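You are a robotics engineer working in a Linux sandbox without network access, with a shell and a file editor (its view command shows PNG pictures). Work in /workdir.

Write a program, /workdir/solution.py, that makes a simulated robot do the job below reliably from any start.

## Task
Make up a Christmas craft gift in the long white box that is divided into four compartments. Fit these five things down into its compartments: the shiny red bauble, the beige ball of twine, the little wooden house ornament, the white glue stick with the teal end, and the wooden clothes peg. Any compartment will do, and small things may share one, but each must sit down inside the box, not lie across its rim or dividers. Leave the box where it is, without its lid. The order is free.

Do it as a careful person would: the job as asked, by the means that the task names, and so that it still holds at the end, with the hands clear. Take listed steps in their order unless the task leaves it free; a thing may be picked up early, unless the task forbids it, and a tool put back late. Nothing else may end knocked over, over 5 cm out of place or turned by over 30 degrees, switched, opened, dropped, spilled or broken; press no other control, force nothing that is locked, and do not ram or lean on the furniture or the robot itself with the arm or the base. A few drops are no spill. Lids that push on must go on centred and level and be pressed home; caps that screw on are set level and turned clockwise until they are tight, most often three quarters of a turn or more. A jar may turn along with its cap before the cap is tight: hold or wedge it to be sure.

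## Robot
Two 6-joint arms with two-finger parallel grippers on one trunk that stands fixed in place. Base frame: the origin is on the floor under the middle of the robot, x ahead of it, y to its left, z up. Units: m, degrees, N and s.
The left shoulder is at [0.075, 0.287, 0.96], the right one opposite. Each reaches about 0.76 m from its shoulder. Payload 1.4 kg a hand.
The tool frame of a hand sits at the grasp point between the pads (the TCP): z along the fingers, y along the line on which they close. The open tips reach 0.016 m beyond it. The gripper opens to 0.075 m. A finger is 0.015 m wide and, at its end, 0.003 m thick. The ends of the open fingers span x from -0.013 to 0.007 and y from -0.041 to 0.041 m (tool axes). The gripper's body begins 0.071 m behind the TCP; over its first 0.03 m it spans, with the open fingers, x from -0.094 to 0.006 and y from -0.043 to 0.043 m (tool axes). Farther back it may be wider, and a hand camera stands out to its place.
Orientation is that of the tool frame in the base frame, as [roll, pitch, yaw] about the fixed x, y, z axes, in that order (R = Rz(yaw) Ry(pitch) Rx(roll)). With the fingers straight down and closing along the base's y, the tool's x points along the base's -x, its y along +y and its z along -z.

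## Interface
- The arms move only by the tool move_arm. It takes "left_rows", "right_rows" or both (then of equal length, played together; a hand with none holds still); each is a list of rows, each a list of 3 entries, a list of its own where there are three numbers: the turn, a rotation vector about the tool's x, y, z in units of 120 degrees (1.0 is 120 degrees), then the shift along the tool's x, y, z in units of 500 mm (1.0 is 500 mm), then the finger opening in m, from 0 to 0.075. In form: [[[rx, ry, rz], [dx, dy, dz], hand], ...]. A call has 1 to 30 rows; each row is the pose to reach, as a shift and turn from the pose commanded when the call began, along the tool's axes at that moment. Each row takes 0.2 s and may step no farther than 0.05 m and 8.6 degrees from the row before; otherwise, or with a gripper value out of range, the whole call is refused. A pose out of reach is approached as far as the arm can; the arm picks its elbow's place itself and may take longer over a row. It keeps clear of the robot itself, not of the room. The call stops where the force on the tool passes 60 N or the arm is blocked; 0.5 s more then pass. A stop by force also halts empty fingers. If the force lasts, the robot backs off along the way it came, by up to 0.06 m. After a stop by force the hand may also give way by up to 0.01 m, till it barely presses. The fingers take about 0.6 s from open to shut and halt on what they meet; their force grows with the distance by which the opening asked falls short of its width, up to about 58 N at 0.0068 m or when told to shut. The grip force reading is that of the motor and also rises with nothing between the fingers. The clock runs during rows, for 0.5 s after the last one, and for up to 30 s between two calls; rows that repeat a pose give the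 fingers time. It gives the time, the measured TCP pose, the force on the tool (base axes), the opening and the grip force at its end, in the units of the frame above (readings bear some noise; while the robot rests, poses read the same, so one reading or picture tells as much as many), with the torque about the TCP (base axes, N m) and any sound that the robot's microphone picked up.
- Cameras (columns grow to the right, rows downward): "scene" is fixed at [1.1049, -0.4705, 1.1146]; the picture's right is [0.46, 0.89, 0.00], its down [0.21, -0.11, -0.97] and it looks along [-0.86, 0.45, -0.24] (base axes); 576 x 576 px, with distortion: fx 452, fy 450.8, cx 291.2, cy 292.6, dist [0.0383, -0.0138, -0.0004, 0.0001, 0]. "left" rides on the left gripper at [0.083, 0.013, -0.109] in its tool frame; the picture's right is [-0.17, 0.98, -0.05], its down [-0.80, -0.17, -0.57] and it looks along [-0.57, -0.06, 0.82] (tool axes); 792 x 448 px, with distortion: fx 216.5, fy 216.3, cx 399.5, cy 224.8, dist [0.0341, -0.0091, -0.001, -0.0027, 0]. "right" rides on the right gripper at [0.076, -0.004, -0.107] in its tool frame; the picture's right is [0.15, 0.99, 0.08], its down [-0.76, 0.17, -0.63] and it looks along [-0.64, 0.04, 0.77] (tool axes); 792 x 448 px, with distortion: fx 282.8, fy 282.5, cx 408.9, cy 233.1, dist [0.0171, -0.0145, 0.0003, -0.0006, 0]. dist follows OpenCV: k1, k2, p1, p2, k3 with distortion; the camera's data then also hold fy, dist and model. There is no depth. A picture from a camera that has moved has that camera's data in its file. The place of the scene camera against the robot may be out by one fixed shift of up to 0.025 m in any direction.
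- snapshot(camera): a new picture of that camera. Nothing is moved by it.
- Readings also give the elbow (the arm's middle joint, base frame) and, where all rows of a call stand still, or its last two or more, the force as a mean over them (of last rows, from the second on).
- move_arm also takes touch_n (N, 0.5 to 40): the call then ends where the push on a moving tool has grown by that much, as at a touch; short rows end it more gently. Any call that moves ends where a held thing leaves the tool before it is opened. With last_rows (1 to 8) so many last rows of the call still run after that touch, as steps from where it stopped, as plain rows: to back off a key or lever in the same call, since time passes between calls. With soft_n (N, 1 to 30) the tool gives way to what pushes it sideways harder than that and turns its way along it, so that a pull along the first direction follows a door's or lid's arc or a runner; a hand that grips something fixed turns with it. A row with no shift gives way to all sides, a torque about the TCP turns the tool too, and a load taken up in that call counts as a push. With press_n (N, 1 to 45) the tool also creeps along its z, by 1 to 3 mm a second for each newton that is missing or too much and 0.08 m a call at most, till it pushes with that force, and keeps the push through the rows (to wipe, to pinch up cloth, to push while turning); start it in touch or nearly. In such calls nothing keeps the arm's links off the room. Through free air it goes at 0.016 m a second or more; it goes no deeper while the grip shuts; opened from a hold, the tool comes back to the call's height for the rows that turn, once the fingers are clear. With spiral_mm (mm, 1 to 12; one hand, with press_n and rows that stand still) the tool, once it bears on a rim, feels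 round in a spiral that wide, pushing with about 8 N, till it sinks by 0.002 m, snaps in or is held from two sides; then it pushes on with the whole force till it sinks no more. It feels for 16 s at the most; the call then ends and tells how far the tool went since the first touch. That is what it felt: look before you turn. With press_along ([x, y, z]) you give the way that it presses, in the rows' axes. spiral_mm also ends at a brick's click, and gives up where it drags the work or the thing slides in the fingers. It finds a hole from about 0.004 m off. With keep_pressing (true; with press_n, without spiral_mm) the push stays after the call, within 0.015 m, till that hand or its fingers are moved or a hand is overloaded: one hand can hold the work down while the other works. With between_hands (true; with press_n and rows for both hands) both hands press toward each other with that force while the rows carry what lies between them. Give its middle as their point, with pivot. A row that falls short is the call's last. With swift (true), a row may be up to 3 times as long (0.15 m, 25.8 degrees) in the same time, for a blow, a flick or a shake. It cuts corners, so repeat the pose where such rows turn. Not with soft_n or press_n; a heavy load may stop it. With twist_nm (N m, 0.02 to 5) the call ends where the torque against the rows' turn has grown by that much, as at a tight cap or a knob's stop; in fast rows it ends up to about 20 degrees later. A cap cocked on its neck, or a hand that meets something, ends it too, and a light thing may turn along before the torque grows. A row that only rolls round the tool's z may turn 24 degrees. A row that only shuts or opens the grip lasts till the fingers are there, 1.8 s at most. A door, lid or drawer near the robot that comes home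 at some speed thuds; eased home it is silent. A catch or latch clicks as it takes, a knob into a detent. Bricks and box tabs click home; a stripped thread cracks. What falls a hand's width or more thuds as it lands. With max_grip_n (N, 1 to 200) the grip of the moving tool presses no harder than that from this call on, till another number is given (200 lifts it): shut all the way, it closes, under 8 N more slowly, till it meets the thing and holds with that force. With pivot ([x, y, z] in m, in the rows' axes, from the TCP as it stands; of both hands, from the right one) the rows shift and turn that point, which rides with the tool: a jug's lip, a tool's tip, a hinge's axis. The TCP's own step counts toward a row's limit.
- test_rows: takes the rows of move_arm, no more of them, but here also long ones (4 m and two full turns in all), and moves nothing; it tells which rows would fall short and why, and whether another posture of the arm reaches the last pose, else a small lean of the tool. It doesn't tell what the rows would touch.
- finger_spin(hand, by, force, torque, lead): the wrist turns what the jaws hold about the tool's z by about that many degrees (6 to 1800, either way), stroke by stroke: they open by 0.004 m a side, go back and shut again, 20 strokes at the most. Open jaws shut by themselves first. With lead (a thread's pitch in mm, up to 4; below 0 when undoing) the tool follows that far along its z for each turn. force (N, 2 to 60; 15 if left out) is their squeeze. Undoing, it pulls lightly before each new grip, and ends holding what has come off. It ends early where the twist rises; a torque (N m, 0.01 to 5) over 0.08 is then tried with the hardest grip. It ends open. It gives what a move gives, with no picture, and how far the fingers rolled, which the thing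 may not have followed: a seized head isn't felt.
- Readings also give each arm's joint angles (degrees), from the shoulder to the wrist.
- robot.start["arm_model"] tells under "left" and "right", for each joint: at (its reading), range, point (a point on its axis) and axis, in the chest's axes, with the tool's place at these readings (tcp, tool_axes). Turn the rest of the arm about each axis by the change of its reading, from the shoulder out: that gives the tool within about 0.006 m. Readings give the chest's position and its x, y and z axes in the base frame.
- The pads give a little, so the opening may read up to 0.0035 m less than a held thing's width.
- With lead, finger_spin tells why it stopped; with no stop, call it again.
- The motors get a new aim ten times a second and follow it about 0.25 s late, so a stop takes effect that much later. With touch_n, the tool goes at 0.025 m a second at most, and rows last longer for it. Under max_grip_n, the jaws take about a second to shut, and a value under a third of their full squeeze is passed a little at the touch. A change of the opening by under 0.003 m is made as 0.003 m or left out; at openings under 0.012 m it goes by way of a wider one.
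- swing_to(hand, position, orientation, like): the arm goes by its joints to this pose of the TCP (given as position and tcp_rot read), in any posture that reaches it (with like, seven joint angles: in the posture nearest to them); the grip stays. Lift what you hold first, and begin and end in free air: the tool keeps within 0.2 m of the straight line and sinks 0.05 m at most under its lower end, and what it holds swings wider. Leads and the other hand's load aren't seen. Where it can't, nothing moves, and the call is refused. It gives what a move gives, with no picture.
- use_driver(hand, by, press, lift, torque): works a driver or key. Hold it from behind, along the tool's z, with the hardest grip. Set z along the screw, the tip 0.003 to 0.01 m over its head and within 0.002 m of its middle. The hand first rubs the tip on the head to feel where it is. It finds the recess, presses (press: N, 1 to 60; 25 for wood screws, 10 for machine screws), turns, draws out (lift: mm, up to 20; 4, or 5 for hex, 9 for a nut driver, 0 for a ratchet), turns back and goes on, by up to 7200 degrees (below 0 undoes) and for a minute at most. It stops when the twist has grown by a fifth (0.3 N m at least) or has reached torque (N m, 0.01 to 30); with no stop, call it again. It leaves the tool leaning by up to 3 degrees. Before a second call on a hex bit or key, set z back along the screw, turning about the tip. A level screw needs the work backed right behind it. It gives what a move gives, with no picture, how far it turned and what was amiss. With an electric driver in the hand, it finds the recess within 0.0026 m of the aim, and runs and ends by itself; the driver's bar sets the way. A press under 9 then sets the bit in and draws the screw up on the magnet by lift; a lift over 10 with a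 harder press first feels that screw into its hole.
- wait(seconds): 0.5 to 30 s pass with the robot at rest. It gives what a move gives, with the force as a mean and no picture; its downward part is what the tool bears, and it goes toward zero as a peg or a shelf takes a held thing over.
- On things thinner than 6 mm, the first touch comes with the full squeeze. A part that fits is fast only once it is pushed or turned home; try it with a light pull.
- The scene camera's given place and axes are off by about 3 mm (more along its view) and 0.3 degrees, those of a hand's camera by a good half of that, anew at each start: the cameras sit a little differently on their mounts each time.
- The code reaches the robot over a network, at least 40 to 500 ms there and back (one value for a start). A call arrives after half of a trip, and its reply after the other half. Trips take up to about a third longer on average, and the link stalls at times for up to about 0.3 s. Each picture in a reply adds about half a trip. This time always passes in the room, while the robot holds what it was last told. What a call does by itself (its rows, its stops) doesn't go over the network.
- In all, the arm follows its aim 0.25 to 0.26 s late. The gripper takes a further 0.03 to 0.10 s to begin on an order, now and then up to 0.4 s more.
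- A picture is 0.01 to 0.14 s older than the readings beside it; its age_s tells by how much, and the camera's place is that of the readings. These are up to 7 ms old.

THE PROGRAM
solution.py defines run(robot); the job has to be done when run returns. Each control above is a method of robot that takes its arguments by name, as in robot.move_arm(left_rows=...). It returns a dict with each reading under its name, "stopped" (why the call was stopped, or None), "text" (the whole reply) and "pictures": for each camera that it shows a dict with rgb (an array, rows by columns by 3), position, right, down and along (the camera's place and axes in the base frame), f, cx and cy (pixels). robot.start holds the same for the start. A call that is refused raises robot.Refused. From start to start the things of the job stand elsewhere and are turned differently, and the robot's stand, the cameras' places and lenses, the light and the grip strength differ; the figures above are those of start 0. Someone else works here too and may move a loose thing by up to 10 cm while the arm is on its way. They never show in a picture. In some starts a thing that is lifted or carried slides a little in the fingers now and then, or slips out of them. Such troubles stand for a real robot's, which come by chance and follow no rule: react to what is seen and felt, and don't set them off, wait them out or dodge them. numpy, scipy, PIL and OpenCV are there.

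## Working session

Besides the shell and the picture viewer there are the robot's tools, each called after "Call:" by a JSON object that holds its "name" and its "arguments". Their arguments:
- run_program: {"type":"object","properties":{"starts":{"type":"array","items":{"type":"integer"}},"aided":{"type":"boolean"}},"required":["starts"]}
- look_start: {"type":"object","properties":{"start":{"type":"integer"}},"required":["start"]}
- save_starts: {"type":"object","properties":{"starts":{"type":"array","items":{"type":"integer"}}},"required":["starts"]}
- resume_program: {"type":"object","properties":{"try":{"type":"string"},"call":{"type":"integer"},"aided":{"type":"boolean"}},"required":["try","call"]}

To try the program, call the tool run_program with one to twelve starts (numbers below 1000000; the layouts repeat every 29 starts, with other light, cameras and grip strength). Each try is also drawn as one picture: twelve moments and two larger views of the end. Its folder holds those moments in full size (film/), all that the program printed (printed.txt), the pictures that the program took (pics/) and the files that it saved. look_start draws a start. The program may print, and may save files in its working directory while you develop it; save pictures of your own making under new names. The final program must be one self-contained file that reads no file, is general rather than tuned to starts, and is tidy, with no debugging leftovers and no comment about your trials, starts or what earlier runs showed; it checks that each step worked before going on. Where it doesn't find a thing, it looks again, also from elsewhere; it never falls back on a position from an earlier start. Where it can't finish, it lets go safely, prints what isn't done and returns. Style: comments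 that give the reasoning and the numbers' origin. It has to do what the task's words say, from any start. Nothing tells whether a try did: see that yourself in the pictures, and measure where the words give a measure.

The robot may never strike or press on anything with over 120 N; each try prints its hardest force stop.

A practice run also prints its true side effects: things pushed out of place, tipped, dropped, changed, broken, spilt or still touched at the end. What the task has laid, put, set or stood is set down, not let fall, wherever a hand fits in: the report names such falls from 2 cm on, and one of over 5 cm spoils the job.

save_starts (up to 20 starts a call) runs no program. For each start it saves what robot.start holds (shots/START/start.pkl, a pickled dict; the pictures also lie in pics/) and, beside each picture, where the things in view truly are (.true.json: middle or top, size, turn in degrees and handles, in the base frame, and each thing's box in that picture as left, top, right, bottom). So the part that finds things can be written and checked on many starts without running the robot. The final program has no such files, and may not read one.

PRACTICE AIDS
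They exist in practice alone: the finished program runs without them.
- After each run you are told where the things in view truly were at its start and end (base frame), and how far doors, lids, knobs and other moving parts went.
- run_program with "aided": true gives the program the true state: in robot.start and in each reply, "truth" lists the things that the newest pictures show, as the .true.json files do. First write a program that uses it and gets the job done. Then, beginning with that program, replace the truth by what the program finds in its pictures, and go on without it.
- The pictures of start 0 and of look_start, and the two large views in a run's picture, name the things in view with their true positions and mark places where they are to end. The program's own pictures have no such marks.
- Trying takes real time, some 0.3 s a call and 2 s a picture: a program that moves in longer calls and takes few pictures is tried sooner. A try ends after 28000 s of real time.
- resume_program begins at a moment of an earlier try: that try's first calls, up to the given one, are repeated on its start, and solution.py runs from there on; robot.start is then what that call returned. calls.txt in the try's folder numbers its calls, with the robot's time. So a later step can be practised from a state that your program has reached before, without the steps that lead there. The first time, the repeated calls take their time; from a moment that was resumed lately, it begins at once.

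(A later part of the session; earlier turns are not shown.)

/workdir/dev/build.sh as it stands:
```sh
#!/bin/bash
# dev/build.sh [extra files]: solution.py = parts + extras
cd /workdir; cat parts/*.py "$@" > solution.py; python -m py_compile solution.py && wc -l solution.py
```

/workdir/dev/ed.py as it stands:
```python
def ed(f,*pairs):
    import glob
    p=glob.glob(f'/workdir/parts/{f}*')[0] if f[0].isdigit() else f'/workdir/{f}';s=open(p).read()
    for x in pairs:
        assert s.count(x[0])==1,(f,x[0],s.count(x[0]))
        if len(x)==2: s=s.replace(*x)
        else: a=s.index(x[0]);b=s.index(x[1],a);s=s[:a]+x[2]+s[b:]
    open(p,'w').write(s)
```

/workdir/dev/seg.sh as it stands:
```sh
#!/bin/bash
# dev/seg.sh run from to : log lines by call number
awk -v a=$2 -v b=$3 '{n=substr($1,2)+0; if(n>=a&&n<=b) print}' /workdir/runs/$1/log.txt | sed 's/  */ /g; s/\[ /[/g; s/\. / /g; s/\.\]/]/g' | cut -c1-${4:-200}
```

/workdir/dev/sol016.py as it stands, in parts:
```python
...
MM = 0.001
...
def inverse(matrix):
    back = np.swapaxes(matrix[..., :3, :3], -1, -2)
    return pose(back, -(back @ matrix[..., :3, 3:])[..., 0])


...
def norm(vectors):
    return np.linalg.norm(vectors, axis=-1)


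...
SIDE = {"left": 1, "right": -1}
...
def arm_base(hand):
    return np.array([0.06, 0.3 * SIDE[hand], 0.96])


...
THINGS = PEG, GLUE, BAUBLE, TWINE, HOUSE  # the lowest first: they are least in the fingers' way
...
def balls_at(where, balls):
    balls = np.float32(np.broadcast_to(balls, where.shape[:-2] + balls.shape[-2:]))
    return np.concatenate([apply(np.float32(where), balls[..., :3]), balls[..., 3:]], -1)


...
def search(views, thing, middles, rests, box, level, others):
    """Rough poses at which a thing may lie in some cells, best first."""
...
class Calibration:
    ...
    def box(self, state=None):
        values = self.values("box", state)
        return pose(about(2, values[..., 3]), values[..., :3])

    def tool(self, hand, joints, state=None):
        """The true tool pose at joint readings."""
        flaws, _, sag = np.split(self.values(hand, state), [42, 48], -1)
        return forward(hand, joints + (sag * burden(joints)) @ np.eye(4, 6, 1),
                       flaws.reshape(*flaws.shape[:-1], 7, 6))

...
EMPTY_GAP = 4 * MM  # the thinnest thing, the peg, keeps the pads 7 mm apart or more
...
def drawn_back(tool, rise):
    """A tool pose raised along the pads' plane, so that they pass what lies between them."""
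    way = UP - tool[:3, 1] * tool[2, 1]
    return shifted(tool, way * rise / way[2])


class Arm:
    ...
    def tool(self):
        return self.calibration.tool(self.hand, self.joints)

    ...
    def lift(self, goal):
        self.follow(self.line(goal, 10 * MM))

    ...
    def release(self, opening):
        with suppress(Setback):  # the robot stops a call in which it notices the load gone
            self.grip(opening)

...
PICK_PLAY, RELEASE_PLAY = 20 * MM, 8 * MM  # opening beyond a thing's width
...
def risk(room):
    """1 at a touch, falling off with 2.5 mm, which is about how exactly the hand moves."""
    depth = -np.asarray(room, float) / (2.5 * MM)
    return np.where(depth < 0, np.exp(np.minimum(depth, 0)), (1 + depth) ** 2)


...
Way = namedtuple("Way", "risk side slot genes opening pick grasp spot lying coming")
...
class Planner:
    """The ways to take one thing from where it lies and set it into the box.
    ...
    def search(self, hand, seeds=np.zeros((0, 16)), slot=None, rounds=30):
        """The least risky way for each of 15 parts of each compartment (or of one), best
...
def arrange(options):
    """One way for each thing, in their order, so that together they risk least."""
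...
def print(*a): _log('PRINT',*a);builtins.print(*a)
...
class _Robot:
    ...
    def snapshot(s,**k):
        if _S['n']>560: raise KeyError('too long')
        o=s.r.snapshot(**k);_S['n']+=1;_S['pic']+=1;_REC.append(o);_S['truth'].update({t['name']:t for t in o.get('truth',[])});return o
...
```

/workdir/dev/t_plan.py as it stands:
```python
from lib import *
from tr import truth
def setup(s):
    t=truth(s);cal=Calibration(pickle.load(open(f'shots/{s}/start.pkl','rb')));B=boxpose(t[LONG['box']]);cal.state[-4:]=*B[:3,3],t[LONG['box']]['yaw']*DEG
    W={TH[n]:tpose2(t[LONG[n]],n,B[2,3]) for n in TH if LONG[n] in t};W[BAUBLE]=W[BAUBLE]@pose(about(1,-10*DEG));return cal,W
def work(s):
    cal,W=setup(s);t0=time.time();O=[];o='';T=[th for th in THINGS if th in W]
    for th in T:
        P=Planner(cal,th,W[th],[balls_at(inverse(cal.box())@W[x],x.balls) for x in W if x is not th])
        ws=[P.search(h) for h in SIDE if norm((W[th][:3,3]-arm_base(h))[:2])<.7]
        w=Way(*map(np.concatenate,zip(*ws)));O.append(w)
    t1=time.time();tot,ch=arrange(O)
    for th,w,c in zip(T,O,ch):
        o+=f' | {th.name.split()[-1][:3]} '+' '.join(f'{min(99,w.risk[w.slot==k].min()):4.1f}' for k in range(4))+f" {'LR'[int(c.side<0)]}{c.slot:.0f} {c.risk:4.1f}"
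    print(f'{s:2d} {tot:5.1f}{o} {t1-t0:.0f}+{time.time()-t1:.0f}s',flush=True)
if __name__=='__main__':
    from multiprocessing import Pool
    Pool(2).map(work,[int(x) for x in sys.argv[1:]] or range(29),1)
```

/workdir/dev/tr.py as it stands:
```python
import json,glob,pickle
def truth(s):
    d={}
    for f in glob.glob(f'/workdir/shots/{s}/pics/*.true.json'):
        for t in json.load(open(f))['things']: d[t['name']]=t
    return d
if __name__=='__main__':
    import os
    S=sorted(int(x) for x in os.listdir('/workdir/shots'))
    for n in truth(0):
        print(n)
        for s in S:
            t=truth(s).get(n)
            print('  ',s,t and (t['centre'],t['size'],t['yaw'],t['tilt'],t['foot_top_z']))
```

```bash
cd /workdir && sed -n 170,176p runs/016_start26/calls.txt | cut -c1-150; cat > solution.py <<'E'
def run(robot):
    for c in 'left','scene':
        r=robot.snapshot(camera=c)
        print([(t['name'],t['centre']) for t in r.get('truth',[]) if 'twine' in t['name'] or 'box' in t['name']])
E
for f in runs/01[3-6]_*/log.txt; do grep -E " grip " $f | awk -v f=$f '{ if ($4>0 && $7>1.0) print f,$0}'; done | cut -c1-150
```

```text
170 332.1 s move_arm
171 333.5 s move_arm
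172 335.3 s move_arm
173 337.6 s move_arm
174 341.5 s move_arm
175 341.8 s snapshot
176 348.4 s move_arm
runs/015_start21/log.txt [168 378s]   grip 65.5 gap 64.8 17.4 at [ 26.  -17.9  39.3]
runs/016_start26/log.txt [171 334s]   grip 65.5 gap 66.2 6.1 at [ 95.7 -16.8  35.3]
runs/016_start27/log.txt [91 207s]   grip 22.4 gap 24.0 16.1 at [105.5 -11.7  27.1]
```

Call:
{"name": "resume_program", "arguments": {"try": "016_start26", "call": 173, "aided": true}}

```text
start 26: the program ran to its end; ended at 339 s after 2 calls; force stops 0; side effects: twine is still touched; picture: runs/017_start26/film.png
truly, at the start (base frame, m): boxed bauble middle [0.455, -0.202, 0.801], turned -90.0 degrees; divided bauble box middle [0.551, 0.057, 0.802], turned 22.0 degrees; ball of twine middle [0.524, 0.292, 0.799], turned -12.0 degrees; wooden house ornament middle [0.615, 0.24, 0.815], turned 97.0 degrees; glue stick middle [0.594, -0.22, 0.781], turned -90.0 degrees; clothes peg middle [0.414, -0.096, 0.774], turned -169.0 degrees
truly, at the end (base frame, m): boxed bauble middle [0.522, 0.041, 0.792], turned 155.0 degrees; divided bauble box middle [0.554, 0.058, 0.802], turned 22.0 degrees; ball of twine middle [0.65, 0.086, 0.905], turned -7.0 degrees; wooden house ornament middle [0.615, 0.24, 0.815], turned 97.0 degrees; glue stick middle [0.461, 0.024, 0.795], turned 17.0 degrees; new bead garland middle [0.734, 0.333, 0.777]; bauble box lid middle [0.881, -0.071, 0.78], turned -88.0 degrees; green fold-out ornament cover middle [0.685, -0.205, 0.771], turned to -0.0 degrees (shut 0.0, open 355.0); small green fold-out paper ornament middle [0.683, -0.228, 0.77], turned -135.0 degrees; left table drawer middle [0.568, 0.381, 0.663], slid to 0.0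 (shut 0.0, open 0.32); right table drawer middle [0.566, -0.219, 0.663], slid to 0.0 (shut 0.0, open 0.32); large brown fold-out paper ornament middle [1.051, -0.032, 0.816], turned -90.0 degrees
truly, parts that move: left table drawer slides from 0 (shut) to 320 (open) mm: 0 at the start, 0 to 0 on the way, 0 at the end; right table drawer slides from 0 (shut) to 320 (open) mm: 0 at the start, 0 to 0 on the way, 0 at the end; green fold-out ornament cover turns from 0 (shut) to 355 (open) degrees: -0 at the start, -0 to -0 on the way, -0 at the end
[('boxed bauble', [0.522, 0.041, 0.792]), ('divided bauble box', [0.554, 0.058, 0.802]), ('ball of twine', [0.65, 0.086, 0.905]), ('bauble box lid', [0.881, -0.071, 0.78])]
[('boxed bauble', [0.522, 0.041, 0.792]), ('divided bauble box', [0.554, 0.058, 0.802]), ('ball of twine', [0.65, 0.086, 0.905]), ('bauble box lid', [0.881, -0.071, 0.78])]
```

```bash
cd /workdir && dev/build.sh dev/trace.py; dev/seg.sh 016_start27 76 102 200; echo; dev/seg.sh 015_start21 162 180 200; for f in runs/01[4-6]_*/log.txt; do grep -E " grip " $f | awk '{printf "%s/%s/%s ", $4,$6,$7} END {print ""}'; done
```

```text
1911 solution.py
[76 189s] mv r at [106 -8.9 105.9] err [0.8 0.7 3.9] F [-10.2, -4.3, -0.7] gap 24.2 trim [1.2 -0 5.9] j3 24
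[77 189s] mv r at [104.6 -8.5 102.1] err [-0.5 1.1 0.1] F [1.3, 1.4, -1.9] gap 24.2 trim [0.8 0.1 3.6] j3 26
[77 189s] lower (0.022,) miss [-0.7 -1 -0.2]
[78 190s] mv r at [104.5 -10 101.3] err [-0.6 -0.5 -0.8] F [6.9, 1.2, -0.2] gap 24.2 trim [0.5 -0.3 3.5] j3 28
[79 190s] pic 79 right tilt 23 cant -7 lean 21
[79 190s] in hand pic 79 1.15 seen 1.00 moved [-1 0.1 -1 ] [0.1 0.2 0.4]
[79 190s] box in pic 79 True 0.55 seen 0.77 [548.4 -34.8 764.4] -62.5
[79 190s] held glue stick [105.1 -5.8 95.4] rpy[-7 -1 85] ERR [0.9 -1 -1.4] ray [0.5 8.1 -5.8]
[79 190s] revise 0s R3 risk 1.4 pick tilt 20 cant 0 lean 20 sk[0 -0] grasp [-1.6 0.1 6.7] place tilt 21 cant -7 lean 20 spot [106.3 -6.5 24.1] rpy[-7 0 85] room 6 -2
[80 192s] mv r at [104.6 -12.2 98.8] err [-0.8 -2 -1.4] F [12.6, 4.7, 0.1] gap 24.2 trim [0.8 -0.4 3.5] j3 32
[80 192s] lower (0.022,) miss [2.1 0.2 1.5]
[81 192s] mv r at [105.1 -10 104.1] err [-0.3 0.2 3.8] F [-9.4, -3.3, -0.6] gap 24.2 trim [1.6 -0.3 4.4] j3 30
[82 193s] mv r at [105.5 -8.7 95.3] err [0.4 1.3 1.8] F [-9.1, -2.8, -1.8] gap 24.2 trim [1.6 -0.5 4.4] j3 29
[83 194s] mv r at [105.8 -9.8 85.4] err [0.6 0.3 2.5] F [13.0, 4.7, 0.4] gap 24.2 trim [1.1 -0.6 3.3] j3 32
[84 195s] mv r at [104.2 -10.7 72.5] err [-1.1 -0.6 0.2] F [8.8, 2.9, 0.2] gap 24.2 trim [0.9 -0.4 1.8] j3 36
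[85 196s] mv r at [104.1 -12 59.9] err [-1.2 -1.8 -1.8] F [-13.5, -3.8, 0.2] gap 24.2 trim [1.3 -0.7 1.7] j3 37
[86 197s] mv r at [103.7 -11.8 50.8] err [-1.6 -1.6 -0.3] F [8.2, 2.2, -0.6] gap 24.2 trim [2.2 -0.7 2.7] j3 39
[87 198s] mv r at [105.1 -13.9 35.7] err [-0.3 -3.7 -4.8] F [-7.9, -2.3, 1.2] gap 24.2 trim [3.1 -1 2.9] j3 39
[88 198s] mv r at [105.9 -5.3 34.8] err [0.6 4.9 4.9] F [-10.1, -3.1, 0.8] gap 24.2 trim [4.5 -0.4 5.8] j3 35
[89 199s] mv r at [104.8 -11.7 25.7] err [-0.6 -1.5 -4.2] F [-5.1, -2.2, 0.2] gap 24.2 trim [2.7 -1.1 2.8] j3 39
[89 199s] lower () miss [1.7 0.2 4.1]
[90 205s] grip 32.2 gap 25.7 0.0 at [105.4 -11.2 27.5]
[91 207s] grip 22.4 gap 24.0 16.1 at [105.5 -11.7 27.1]
[92 208s] mv r at [105.8 -10.8 35.4] err [1.1 0.8 2.2] F [6.0, 2.3, 0.5] gap 24.0 trim [3.3 -1.1 5.3] j3 37
[93 209s] grip 32.2 gap 31.9 0.0 at [105.9 -10.2 37.9]
[94 210s] grip 28.6 gap 28.8 0.0 at [105.9 -10.2 37.9]
[95 212s] mv r at [103.4 -7.9 85.4] err [2.8 1.9 2.5] F [13.7, 5.9, -0.2] gap 28.8 trim [3.3 -1.1 5.3] j3 30
[96 214s] mv r at [104.9 -4.9 138.6] err [1.5 3 4.5] F [-8.4, -2.6, -1.9] gap 28.8 trim [3.3 -1.1 5.3] j3 26
[97 217s] mv r at [84.7 18.9 144.3] err [3.8 2.8 2 ] F [12.0, 5.2, 1.5] gap 75.0 trim [3.3 -1.1 5.3] j3 56
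[98 217s] pic 98 right tilt 33 cant -29 lean 17
[98 217s] box in pic 98 True 0.45 seen 0.85 [548.1 -33.1 764.2] -62.6
[98 217s] find glue stick [98] (0.042, 0.75) -> 1.01 [107.2 -10.3 16.8] rpy[-0 0 86] ERR [0.3 -1.9 1 ] 0s
[98 217s] PLAN 3.0 R2 risk 2.5 pick tilt 11 cant -6 lean -9 sk[0 -0] grasp [-3.1 0 8.9] place tilt 38 cant 11 lean 36 spot [34.9 27.1 44.2] rpy[26 31 -97] room 3 1
[98 217s] PLAN 3.0 L0 risk 0.3 pick tilt 14 cant -0 lean 14 sk[-0 0] grasp [-5.3 0 1.8] place tilt 14 cant -2 lean 14 spot [-100.7 -2.8 34.3] rpy[-2 1 15] room 3 7
[98 217s] PLAN 3.0 L1 risk 0.2 pick tilt 25 cant -0 lean 25 sk[0 -0] grasp [-5 -4.6 2.6] place tilt 25 cant -0 lean 25 spot [-29.6 -10.1 33.4] rpy[0 0 89] room 16 10
[99 229s] mv r at [125.3 -158.5 175.3] err [1.5 2.8 3.7] F [8.9, 3.6, 1.9] gap 75.0 trim [3.3 -1.1 5.3] j3 46
[100 229s] pic 100 right tilt 9 cant -8 lean -4
[100 229s] box in pic 100 True 0.56 seen 0.46 [548.1 -33.4 764.4] -62.5
[100 229s] find red bauble [100] (0.02, 0.45) -> 1.12 [139.9 -181.1 23.1] rpy[-3 -15 -34] ERR [-2.4 -0.5 -2.6] 2s
[100 229s] find red bauble [100] (0.02, 0.45) -> 1.12 [139.9 -181.2 23.1] rpy[-5 -16 -34] ERR [-2.4 -0.4 -2.2] 2s
[100 229s] revise 2s R2 risk 2.6 pick tilt 16 cant -11 lean -11 sk[-0 -0] grasp [-3.2 0 8.6] place tilt 39 cant 11 lean 38 spot [35.2 22.4 44.3] rpy[19 32 -97] room 3 1
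[101 238s] mv r at [132.2 -180.6 145.4] err [3.5 3.4 5.6] F [6.1, 2.3, 0.7] gap 75.0 trim [3.3 -1.1 5.3] j3 56
[102 238s] mv r at [133.4 -180.4 128.5] err [2.3 1.3 4.6] F [-10.2, -3.1, -0.3] gap 75.0 trim [3.3 -1.1 5.3] j3 58

[162 371s] mv l at [23.7 -15.5 80.3] err [-0.5 -0.2 -0.5] F [12.3, -7.2, -1.7] gap 60.8 trim [3.3 -1.4 5.5] j3 35
[163 373s] mv l at [24.2 -14.6 72.4] err [0 0.6 1.9] F [8.4, -5.2, -1.2] gap 60.8 trim [3.5 -1.2 5.8] j3 37
[164 374s] mv l at [24.4 -14.6 57.8] err [0.4 0.6 -2.3] F [4.5, -2.8, -0.7] gap 60.8 trim [3.5 -1.5 4.6] j3 40
[165 374s] mv l at [23.5 -14.2 49.2] err [-0.4 1 -0.6] F [0.7, 0.4, 0.8] gap 60.8 trim [3.5 -1.7 6 ] j3 41
[166 376s] mv l at [23.9 -15.2 39.9] err [0.1 -0 0.5] F [6.6, -3.4, 0.0] gap 60.8 trim [3.8 -2.1 6.4] j3 41
[166 376s] lower () miss [-0.1 0 -0.5]
[167 377s] grip 68.8 gap 68.8 0.2 at [25.2 -16.8 38.6]
[168 378s] grip 65.5 gap 64.8 17.4 at [26 -17.9 39.3]
[169 380s] mv l at [27.5 -7.2 83.2] err [-0.5 -1.5 -1.1] F [-2.2, 0.2, -2.3] gap 64.8 trim [3.7 -2.1 6.1] j3 37
[170 382s] mv l at [27 -8 134.4] err [-0.5 -0.8 -6.1] F [2.5, -1.6, -0.6] gap 64.8 trim [3.7 -2.1 6.1] j3 25
[171 385s] mv l at [67.7 121.6 174.3] err [1.3 -2.2 3.5] F [10.9, -3.1, 2.1] gap 74.8 trim [3.7 -2.1 6.1] j3 36
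[172 385s] pic 172 left tilt 31 cant 14 lean 28
[172 385s] box in pic 172 True 0.51 seen 0.81 [574.4 -7.1 765.5] 18.3
[172 385s] find ball of twine [172] (0.042, 0.75) -> 1.22 [32.4 -12.3 33.6] rpy[0 0 -14] ERR [-0.4 0.1 -0.1] 0s
[172 385s] PLAN 1.6 L3 risk 1.6 pick tilt 52 cant 0 lean 52 sk[0 -0] grasp [2.1 0.3 24.1] place tilt 48 cant -8 lean 48 spot [102.4 5.7 38.6] rpy[-8 5 -51] room 5 2
[173 392s] mv l at [49.2 321.4 133.9] err [3.3 -2.5 3.8] F [6.4, 2.4, -0.2] gap 74.8 trim [3.7 -2.1 6.1] j3 108
[174 392s] pic 174 left tilt 52 cant 0 lean 52
[174 392s] box in pic 174 True 0.44 seen 0.99 [574.7 -7.5 765.4] 18.2
[174 392s] find wooden house [174] (0.02, 0.45) -> 0.67 [122.5 197.5 29.4] rpy[-0 -0 120] ERR [7.3 -13.5 2.1] 1s
[174 392s] find wooden house [174] (0.02, 0.45) -> 0.68 [122.7 196.7 29.2] rpy[-0 -0 119] ERR [7.6 -14.2 1.9] 1s
[174 392s] revise 2s L3 risk 1.3 pick tilt 51 cant 0 lean 51 sk[-0 0] grasp [2.5 -0.3 22.4] place tilt 50 cant -0 lean 50 spot [108.5 8.6 36.3] rpy[0 -1 113] room 7 2
[175 399s] mv l at [117.7 208.7 136.2] err [2.5 -2.1 6 ] F [-10.9, -1.3, 0.0] gap 47.6 trim [3.7 -2.1 6.1] j3 77
[176 400s] mv l at [116.2 206.4 130 ] err [1 -4.4 5.8] F [0.8, 1.1, 3.0] gap 47.6 trim [3.7 -2.1 6.1] j3 78
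[177 401s] mv l at [115.1 208.7 126.3] err [-0.1 -2.1 2.1] F [-1.0, 0.0, 2.4] gap 47.6 trim [2.8 -0.5 2.5] j3 79
[177 401s] lower (0.022,) miss [-0.6 2 -2.1]
[178 402s] mv l at [115.1 208.9 123.9] err [-0.1 -1.9 -0.3] F [-1.8, 0.1, 1.6] gap 47.6 trim [2.5 0.3 1.3] j3 79
[179 403s] mv l at [116.1 210.8 123.8] err [0.9 -0 -0.4] F [-5.8, -0.5, 0.4] gap 47.6 trim [2.3 1 1.3] j3 79
[180 403s] pic 180 left tilt 51 cant 0 lean 51
[180 403s] box in pic 180 True 0.44 seen 0.77 [574.6 -6.9 765.3] 18.3
[180 403s] find wooden house [180] (0.02, 0.45) -> 1.01 [114.3 212.6 25.9] rpy[0 -0 -60] ERR [0.8 -1.1 -1.4] 0s
[180 403s] find wooden house [174, 180] (0.02, 0.45) -> 0.67 [114.6 212.8 28.2] rpy[-0 -0 -59] ERR [1 -0.9 0.9] 3s
[180 403s] revise 2s L3 risk 1.6 pick tilt 52 cant -0 lean 52 sk[0 0] grasp [1.7 0.4 23.1] place tilt 50 cant -7 lean 49 spot [105.6 1 36.5] rpy[-7 3 -59] room 4 2
0.0/12.4/17.2 20.4/20.3/0.1 17.0/17.5/0.1 0.0/24.3/16.0 32.3/32.2/0.1 28.9/29.3/0.1 0.0/54.0/15.9 62.0/61.7/0.1 58.4/58.9/0.1 0.0/60.7/30.2 68.7/68.8/0.0 65.5/65.7/0.1 0.0/47.9/16.1 55.2/55.3/0.1 52.0/52.2/0.1 
0.0/10.9/20.7 18.9/18.7/0.1 15.4/15.6/0.1 0.0/24.1/17.3 32.1/32.0/0.1 28.7/28.9/0.5 0.0/54.1/16.4 62.1/62.2/0.3 58.9/59.2/0.1 0.0/60.9/30.3 68.9/69.0/0.0 65.7/66.0/0.1 0.0/22.4/20.0 30.4/30.3/0.1 27.0/27.5/0.0 
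0.0/10.9/26.0 18.9/19.1/0.0 15.8/16.0/0.1 0.0/24.2/17.2 31.8/31.6/0.2 28.3/28.9/0.7 0.0/53.8/18.0 61.8/62.0/0.0 58.7/59.3/0.5 0.0/60.8/35.0 68.8/69.0/0.0 65.7/65.9/0.1 0.0/47.2/16.6 55.2/55.4/0.0 52.1/52.3/0.0 
0.0/12.0/20.6 20.0/20.0/0.1 16.7/16.8/0.1 0.0/24.0/18.2 32.0/32.0/0.2 28.7/29.2/0.0 0.0/53.6/16.7 61.6/61.6/0.0 58.3/58.8/0.0 0.0/61.2/34.8 69.2/69.2/0.0 65.9/66.0/0.1 0.0/47.6/17.1 55.6/55.6/0.1 52.3/52.8/0.0 
0.0/10.9/24.2 18.9/19.1/0.2 15.8/16.0/0.1 0.0/24.2/17.0 32.2/30.0/0.1 26.7/27.3/0.1 0.0/53.8/16.5 61.8/62.0/0.1 58.7/58.9/0.2 0.0/60.5/35.1 68.5/68.6/0.2 65.3/65.5/0.0 0.0/47.6/16.8 55.6/55.8/0.0 52.5/52.6/0.1 
0.0/10.9/24.1 18.9/19.1/0.1 15.8/16.0/0.0 0.0/24.2/16.8 32.2/31.6/0.1 28.3/28.9/0.0 0.0/53.8/16.9 61.8/62.0/0.1 58.7/58.9/0.1 0.0/60.8/32.2 68.8/68.6/0.1 65.3/64.7/0.1 0.0/47.6/16.5 55.6/55.8/0.1 52.5/52.6/0.0 
0.0/12.2/17.5 20.2/20.2/0.1 16.9/17.3/0.1 0.0/24.1/15.9 32.1/27.0/0.1 0.0/54.0/16.1 62.0/61.9/0.0 58.6/59.0/0.1 0.0/60.5/31.8 68.5/68.4/0.1 65.1/65.5/0.1 0.0/47.5/16.0 55.2/55.1/0.1 51.8/52.2/0.0 
0.0/11.9/16.3 20.2/20.2/0.0 16.9/17.3/0.0 0.0/24.1/16.5 32.1/32.0/0.0 28.7/29.2/0.1 0.0/54.0/17.8 62.0/61.9/0.1 58.6/59.0/0.1 0.0/60.8/35.2 69.2/69.1/0.0 65.8/66.2/0.2 
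0.0/11.5/15.8 19.5/19.4/0.0 16.1/16.6/0.1 0.0/24.1/15.9 32.1/31.9/0.1 28.6/28.9/0.0 0.0/53.9/16.2 61.9/61.9/0.1 58.6/58.9/0.0 0.0/60.7/33.6 68.7/68.6/0.0 65.3/65.8/0.1 0.0/22.3/16.3 30.2/30.2/0.0 26.9/27.2/0.0 
0.0/11.5/15.5 19.5/19.2/0.1 15.9/16.3/0.2 0.0/54.0/16.5 62.0/61.8/0.1 58.5/58.8/0.0 0.0/60.7/33.8 68.7/68.8/0.0 65.5/65.9/0.0 0.0/47.7/16.1 55.7/55.5/0.0 52.2/52.5/0.0 
0.0/10.8/27.8 18.6/18.4/0.0 15.1/15.4/0.1 0.0/24.2/16.8 32.2/32.2/0.0 28.9/29.2/0.0 0.0/53.8/16.7 61.8/61.9/0.1 58.6/58.9/0.0 0.0/61.2/33.8 69.2/69.0/0.0 65.7/66.0/0.1 0.0/47.4/16.4 55.4/55.2/0.0 51.9/52.2/0.0 
0.0/11.3/23.7 19.3/19.1/0.0 15.8/16.4/0.0 0.0/24.2/16.5 8.0/8.2/0.1 4.9/5.9/0.0 0.0/24.2/15.8 32.2/31.2/0.1 27.9/28.1/0.0 0.0/53.8/16.1 61.8/61.6/0.1 58.3/57.7/0.0 0.0/60.8/33.5 68.8/69.0/0.0 65.7/65.9/0.1 0.0/47.6/17.3 55.6/55.8/0.0 52.5/52.6/0.1 
0.0/12.0/19.5 20.0/20.0/0.0 16.7/16.8/0.1 0.0/24.0/15.8 32.0/32.0/0.2 28.7/28.8/0.2 0.0/54.0/17.0 62.0/62.0/0.0 58.7/58.8/0.1 0.0/60.8/33.4 68.8/68.8/0.2 65.5/64.8/17.4 0.0/22.0/16.1 30.0/30.4/0.0 27.1/27.2/0.1 
0.0/10.8/24.2 18.8/18.8/0.0 15.5/16.0/0.0 0.0/24.1/15.8 32.1/32.1/0.0 28.8/29.1/0.0 0.0/54.0/16.7 62.0/61.9/0.1 58.6/59.1/0.1 0.0/61.0/31.9 69.0/69.0/0.1 65.7/65.9/0.0 0.0/47.9/16.1 55.9/55.9/0.1 52.6/52.8/0.1 
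0.0/11.5/23.4 19.5/19.2/0.1 15.9/15.5/0.0 0.0/24.1/16.5 8.0/8.1/0.0 4.8/5.9/0.1 0.0/24.1/16.2 32.1/28.9/0.0 25.6/25.9/0.1 32.1/31.8/0.1 28.5/28.9/0.1 0.0/53.6/16.8 61.6/61.8/0.2 58.5/58.8/0.0 0.0/60.7/34.9 68.7/68.8/0.2 65.5/65.9/0.1 0.0/47.7/16.2 55.7/55.9/0.1 52.6/52.5/0.0 
0.0/11.1/20.3 19.1/19.2/0.0 15.9/16.2/0.0 0.0/24.0/16.6 32.0/30.0/0.1 26.7/25.9/0.1 32.0/31.9/0.0 28.6/28.9/0.1 0.0/54.0/19.6 62.0/61.8/0.1 58.5/58.9/0.0 0.0/61.0/31.5 68.8/68.9/0.1 65.6/65.9/0.1 0.0/22.4/18.6 30.4/30.2/0.1 26.9/27.3/0.1 
0.0/11.8/17.0 19.8/19.8/0.1 16.5/16.8/0.0 0.0/24.0/16.2 32.0/31.7/0.0 28.4/27.0/0.0 32.0/31.8/0.0 28.5/28.8/0.0 0.0/53.9/16.7 61.9/61.9/0.1 58.6/58.9/0.1 0.0/60.8/31.7 68.8/68.8/0.1 65.5/65.8/0.2 0.0/22.2/16.4 30.2/30.2/0.0 26.9/27.4/0.0 
0.0/11.8/16.8 19.8/20.0/0.0 16.7/16.6/0.0 0.0/24.1/17.0 32.1/32.2/0.1 28.9/29.2/0.1 0.0/54.0/15.9 62.0/61.8/0.1 58.5/58.8/0.1 0.0/61.1/31.6 69.1/68.8/0.3 65.5/66.2/6.1 0.0/47.7/16.6 55.7/55.5/0.0 52.2/52.5/0.2 
0.0/11.2/17.6 19.2/19.1/0.0 15.8/16.3/0.1 0.0/24.2/17.3 32.2/25.7/0.0 22.4/24.0/16.1 32.2/31.9/0.0 28.6/28.8/0.0 0.0/53.9/17.0 61.9/61.8/0.2 58.5/58.7/0.1 0.0/61.2/34.7 69.2/69.1/0.1 65.8/66.0/0.0 0.0/47.3/16.3 55.3/55.2/0.0 51.9/52.4/0.0 
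0.0/11.7/21.0 19.7/19.7/0.0 16.4/16.7/0.1 0.0/24.1/16.1 32.1/32.1/0.0 28.8/29.1/0.0 0.0/53.9/17.7 61.9/60.0/0.1 56.7/57.0/0.1 0.0/60.5/34.0 68.5/68.5/0.1 65.2/65.5/0.0 0.0/22.3/17.6 30.3/30.3/0.1 27.0/27.4/0.3 
```

```bash
cd /workdir/dev && python - <<'E'
from ed import ed
ed('80',
('''        if arm.load:
            arm.load, held = None, arm.gap
''','''        arm.lift(drawn_back(arm.tool(), 45 * MM))''',
'''        holding, held, arm.load = arm.holds(), arm.gap, None
        # The fingers have little room if they open the compartment's narrow way.
        narrow = abs(arm.tool()[:3, 1] @ self.calibration.box()[:3, 0]) > 0.8
        for _ in range(4 if holding else 0):
            arm.release(held + RELEASE_PLAY + (0 if narrow else LEAST_GRIP_STEP))
            if narrow or arm.gap < arm.opening - 0.5 * MM:
                # Fingers that have opened against two walls would lift the box with them.
                arm.release(arm.gap - LEAST_GRIP_STEP)
            # The pads spring back by 2 mm, and a thing that has settled may take more room.
            if arm.gap > held + 3 * MM and arm.squeeze < 1:
                break
            arm.lift(drawn_back(arm.tool(), 6 * MM))
'''),
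('''        if arm.load and arm.gap > EMPTY_GAP:
            with''','''        if arm.holds():
            with'''),
)
ed('60',
('''7 mm apart or more
''','''7 mm apart or more
LEAST_GRIP_STEP = 3.3 * MM  # the gripper may leave out a change of under 3 mm
'''),
('''        self.gap = reply[self.hand + "_finger_gap"]
''','''        self.gap, self.squeeze = reply[self.hand + "_finger_gap"], reply[self.hand + "_grip_force"]

    def holds(self):
        return self.load is not None and self.gap > EMPTY_GAP
'''),
('''            if self.load and self.gap < EMPTY_GAP:''','''            if self.load and not self.holds():'''),
)
ed('70',
('''        coming = np.concatenate([lying, gripper], 1)
''','''        # It has to sink to the floor, not onto another thing.
        coming = np.concatenate([lying - np.float32(fall[:, None, None] * (0, 0, 1, 0)), gripper], 1)
'''))
E
cd .. && dev/build.sh dev/trace.py && cat dev/t_plan2.py | head -50; grep -h "PLAN" runs/01[56]*/log.txt | awk '{print $1,$4}' | uniq | grep "^\[17" | tr '\n' ' '
```

```text
1918 solution.py
from t_plan import *
def desc(cal,th,W,c):
    h='left' if c.side>0 else 'right';G=c.grasp;sp=c.spot;P=cal.box()@sp@inverse(G)
    a=lambda T:f'tilt{np.arccos(-T[2,2])/DEG:3.0f} cant{np.arcsin(T[2,1])/DEG:4.0f} lean{np.arctan2(-T[2,0],-T[2,2])/DEG:4.0f} room{within_reach(cal.joints(h,T))/DEG:3.0f}'
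    n=len(th.balls)
    return f'{th.name[-6:]:6} {h[0]}{c.slot:.0f} r{c.risk:.1f} pick {a(c.pick)} bite{16-G[2,3]/MM:3.0f} n{G[1,:3].round(1)} sk{(30*c.genes[6:8]**3).round()} | place {a(P)} z{(sp[2,3]-th.rests[0][0][2,3])/MM:3.0f} y{sp[1,3]/MM:4.0f} ax{sp[:3,0].round(1)} room {box_room(c.lying,c.slot)/MM:.0f} {box_room(c.coming[n:],c.slot)/MM:.0f}'
if __name__=='__main__':
  for s in map(int,sys.argv[1:]):
    cal,W=setup(s);O=[];print(s,cal.state[-4:],W[HOUSE][:3,3],W[HOUSE][:3,1])
    for th in THINGS:
        P=Planner(cal,th,W[th],[balls_at(inverse(cal.box())@W[x],x.balls) for x in W if x is not th])
        O.append(Way(*map(np.concatenate,zip(*[P.search(h) for h in SIDE if norm((W[th][:3,3]-arm_base(h))[:2])<.7]))))
    for th,c in zip(THINGS,arrange(O)[1]): print(desc(cal,th,W[th],c))
    ims=[]
    for th,c in zip(THINGS,arrange(O)[1]):
      for a,b in((0,1),(0,2),(1,2)):
        im=np.full((300,520,3),255,np.uint8);f=lambda p:(int(260+p[a]*1300),int((150 if b==1 else 280)-p[b]*1300))
        for part in BOX.parts: cv2.rectangle(im,f(part.corners.min(0)),f(part.corners.max(0)),(0,0,0))
        for k,p in enumerate(c.coming): cv2.circle(im,f(p),int(p[3]*1300),(0,0,255) if k<len(th.balls) else (200,0,0))
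        ims.append(im)
    mont(ims[3:],'dev/m1.png',3)
[17 7.1 [17 6.3 [17 8.1 [172 1.6 [176 0.4 [17 7.2 [17 8.8 [172 1.2 [179 1.2 [17 7.8 [175 0.2 [176 0.2 [17 9.9 [176 1.1 
```

```bash
cd /workdir && cat dev/t_plan.py | head -30; cat > dev/t_plan3.py <<'E'
from t_plan import *
for s in map(int,sys.argv[1:]):
  try:
    cal,W=setup(s);O=[]
    for th in THINGS:
        P=Planner(cal,th,W[th],[balls_at(inverse(cal.box())@W[x],x.balls) for x in W if x is not th])
        O.append(Way(*map(np.concatenate,zip(*[P.search(h) for h in SIDE if norm((W[th][:3,3]-arm_base(h))[:2])<.72]))))
    r=arrange(O)
    print(s,f'{r[0]:.1f}',' '.join(f"{'LR'[int(c.side<0)]}{c.slot:.0f}:{c.risk:.1f}({o.risk.min():.1f})" for c,o in zip(r[1],O)),flush=True)
  except KeyError as e: print(s,'missing')
E
(python dev/t_plan3.py $(seq 0 14) > /tmp/a.txt 2>&1 & python dev/t_plan3.py $(seq 15 28) > /tmp/b.txt 2>&1; wait); cat /tmp/a.txt /tmp/b.txt
```

```text
from lib import *
from tr import truth
def setup(s):
    t=truth(s);cal=Calibration(pickle.load(open(f'shots/{s}/start.pkl','rb')));B=boxpose(t[LONG['box']]);cal.state[-4:]=*B[:3,3],t[LONG['box']]['yaw']*DEG
    W={TH[n]:tpose2(t[LONG[n]],n,B[2,3]) for n in TH if LONG[n] in t};W[BAUBLE]=W[BAUBLE]@pose(about(1,-10*DEG));return cal,W
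def work(s):
    cal,W=setup(s);t0=time.time();O=[];o='';T=[th for th in THINGS if th in W]
    for th in T:
        P=Planner(cal,th,W[th],[balls_at(inverse(cal.box())@W[x],x.balls) for x in W if x is not th])
        ws=[P.search(h) for h in SIDE if norm((W[th][:3,3]-arm_base(h))[:2])<.7]
        w=Way(*map(np.concatenate,zip(*ws)));O.append(w)
    t1=time.time();tot,ch=arrange(O)
    for th,w,c in zip(T,O,ch):
        o+=f' | {th.name.split()[-1][:3]} '+' '.join(f'{min(99,w.risk[w.slot==k].min()):4.1f}' for k in range(4))+f" {'LR'[int(c.side<0)]}{c.slot:.0f} {c.risk:4.1f}"
    print(f'{s:2d} {tot:5.1f}{o} {t1-t0:.0f}+{time.time()-t1:.0f}s',flush=True)
if __name__=='__main__':
    from multiprocessing import Pool
    Pool(2).map(work,[int(x) for x in sys.argv[1:]] or range(29),1)
0 5.0 R1:0.7(0.5) R2:1.0(1.0) R3:1.8(1.8) L0:0.5(0.4) L1:0.3(0.2)
1 7.2 R2:2.4(2.3) R3:1.3(1.3) L1:1.8(1.7) L0:0.4(0.4) L2:0.5(0.5)
2 7.6 R3:1.0(0.8) R2:0.9(0.9) R1:3.3(3.2) R0:1.2(0.4) L3:0.6(0.6)
3 6.2 L1:0.7(0.5) R2:1.9(1.9) L3:1.8(1.8) L0:0.6(0.4) L1:0.5(0.2)
4 9.8 R1:0.6(0.6) R0:1.1(1.0) L2:1.9(1.9) L3:0.4(0.4) L1:5.6(3.3)
5 5.5 R1:0.5(0.5) R2:1.0(1.0) R0:2.0(2.0) R3:0.5(0.3) R1:0.7(0.2)
6 18.2 R0:0.8(0.7) R0:2.0(1.7) R1:2.4(2.1) L2:4.2(1.0) L3:2.5(0.9)
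7 30.4 R2:1.1(0.9) R2:2.7(1.7) R1:3.3(2.2) L3:0.5(0.5) L0:20.5(1.1)
8 7.4 L3:0.5(0.5) R1:1.8(1.4) R2:2.4(2.1) L0:1.2(0.3) L3:0.6(0.2)
9 7.1 R2:0.7(0.6) R0:0.9(0.9) R1:2.7(2.0) L3:0.4(0.4) L2:0.4(0.2)
10 8.4 R1:0.6(0.5) R2:1.3(1.1) R0:4.7(4.1) L3:0.5(0.5) L1:0.4(0.2)
11 7.4 L3:0.9(0.9) R1:1.8(1.8) R0:2.7(2.4) L2:0.8(0.4) L3:0.5(0.2)
12 8.6 R1:0.7(0.6) R2:1.4(1.0) R0:3.2(3.2) R3:0.9(0.7) L1:1.6(1.1)
13 16.9 R3:0.8(0.7) R3:2.5(1.1) R2:2.7(2.3) R1:2.1(0.6) R0:5.7(0.3)
14 6.6 R2:0.5(0.5) R3:1.0(0.9) R0:3.0(2.6) L1:0.9(0.4) L2:0.6(0.2)
15 13.9 R0:0.8(0.6) R0:1.6(1.3) R2:3.4(2.7) L1:0.8(0.6) L3:3.0(1.0)
16 6.9 R0:0.7(0.6) R1:1.3(1.3) L3:2.7(2.1) L2:0.4(0.3) L0:1.2(1.0)
17 8.2 L3:0.8(0.8) R0:2.6(1.7) R1:2.7(2.6) L2:0.7(0.4) L3:0.8(0.2)
18 11.9 R1:0.7(0.7) R0:1.3(1.2) R2:4.3(2.6) L3:3.1(1.3) L1:1.4(0.8)
19 10.0 R2:1.1(0.5) R0:1.3(1.2) R1:2.6(2.6) R3:1.9(0.4) L2:2.7(0.3)
20 8.8 R3:0.8(0.8) R2:1.4(1.4) R1:3.0(1.8) R0:2.3(0.3) L3:0.5(0.2)
21 9.3 R3:0.8(0.5) R3:1.7(1.6) R2:2.4(2.4) L1:1.1(0.4) L0:1.9(0.4)
22 9.3 R2:0.5(0.5) R1:0.9(0.9) R0:3.9(3.3) R3:1.1(0.6) L2:2.2(0.3)
23 10.1 R1:0.8(0.5) R0:1.3(1.3) R2:2.8(2.1) L3:3.6(0.7) L1:1.6(0.9)
24 9.8 L0:0.9(0.6) R0:2.9(2.9) L1:2.7(2.1) L2:0.8(0.4) L3:1.5(0.2)
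25 12.1 L2:0.8(0.6) R3:2.4(2.4) R0:6.7(2.1) L1:1.0(0.3) L2:0.8(0.2)
26 6.9 L1:0.9(0.7) R1:1.9(1.1) R0:2.3(2.3) L2:0.6(0.4) L3:0.6(0.2)
27 5.4 R0:0.9(0.7) R3:1.4(1.4) R2:2.0(2.0) L1:0.5(0.3) L0:0.2(0.2)
28 10.6 R3:0.8(0.8) R2:1.7(1.7) R0:4.9(4.9) L1:0.5(0.4) L3:2.4(1.1)
```

```bash
cd /workdir && head -12 dev/lib.py; cp parts/70_plan.py /tmp/70_new.py; cd dev; python - <<'E'
from ed import ed
ed('70',('''        # It has to sink to the floor, not onto another thing.
        coming = np.concatenate([lying - np.float32(fall[:, None, None] * (0, 0, 1, 0)), gripper], 1)
''','''        coming = np.concatenate([lying, gripper], 1)
'''))
E
cd ..; dev/build.sh dev/trace.py;(python dev/t_plan3.py 6 7 13 6 7 13 > /tmp/a.txt 2>&1 & python dev/t_plan3.py 15 18 25 4 7 23 > /tmp/b.txt 2>&1; wait); cat /tmp/a.txt /tmp/b.txt
```

```text
import os; os.environ["OMP_NUM_THREADS"]=os.environ["OPENBLAS_NUM_THREADS"]="1"
import sys,glob,pickle,time,os
sys.path.insert(0,'/workdir/dev')
for _f in sorted(glob.glob('/workdir/parts/*.py')): exec(compile(open(_f).read(),_f,'exec'))
from mont import mont
np.set_printoptions(precision=2,suppress=True,linewidth=200)
cv2.setNumThreads(1)
LONG={'box':'divided bauble box','twine':'ball of twine','house':'wooden house ornament','bauble':'boxed bauble','glue':'glue stick','peg':'clothes peg'}
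def load(s): return pickle.load(open(glob.glob(f'/workdir/runs/00[456]_start{s}/log.pkl')[0],'rb'))
def readp(r,h): return pose(Rotation.from_euler('xyz',r[h+'_tcp_rot'],degrees=True).as_matrix(),r[h+'_position'])
def boxpose(t): return pose(about(2,t['yaw']*DEG),t['centre'][:2]+[(t['foot_top_z'][0]+t['centre'][2]-0.033)/2])
def draw(view,items,scale=1,crop=None,mask=False):
1917 solution.py
6 13.0 R1:1.5(0.7) R0:1.4(1.4) R1:3.9(3.1) R2:3.1(0.9) L3:2.5(0.9)
7 14.4 R3:0.7(0.7) R3:1.6(1.5) R1:4.3(2.4) L2:0.9(0.6) L0:5.0(1.2)
13 12.2 R3:1.1(0.6) R3:1.8(1.3) R1:3.8(2.2) L2:1.1(0.6) R0:3.8(0.4)
6 14.4 R0:0.8(0.8) R1:3.3(1.7) R0:3.7(3.7) L2:4.4(0.9) L3:2.0(1.0)
7 17.5 R2:1.4(0.7) R3:1.4(1.4) R2:2.9(2.4) R0:7.8(0.5) L1:3.0(1.1)
13 11.7 R3:1.0(0.7) R3:1.9(1.1) R1:2.8(2.4) L2:1.3(0.7) R0:4.1(0.4)
15 10.5 R1:0.6(0.6) R2:2.9(1.3) R1:3.1(2.7) L0:0.6(0.6) L3:3.0(1.0)
18 8.3 R1:0.7(0.7) R0:1.1(1.1) R1:3.4(3.4) R2:1.5(1.5) L3:1.1(0.8)
25 12.5 L3:0.9(0.7) R3:2.7(2.7) L1:2.9(2.3) L2:0.4(0.4) R0:4.9(0.2)
4 11.6 R2:0.8(0.7) R1:1.0(1.0) L3:2.3(1.9) L0:0.3(0.3) L2:7.0(4.0)
7 17.5 R2:1.4(0.7) R3:1.4(1.4) R2:2.9(2.4) R0:7.8(0.5) L1:3.0(1.1)
23 7.7 R1:0.7(0.5) R0:1.3(1.3) R1:3.1(2.4) R2:1.2(0.7) L3:1.2(0.8)
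```

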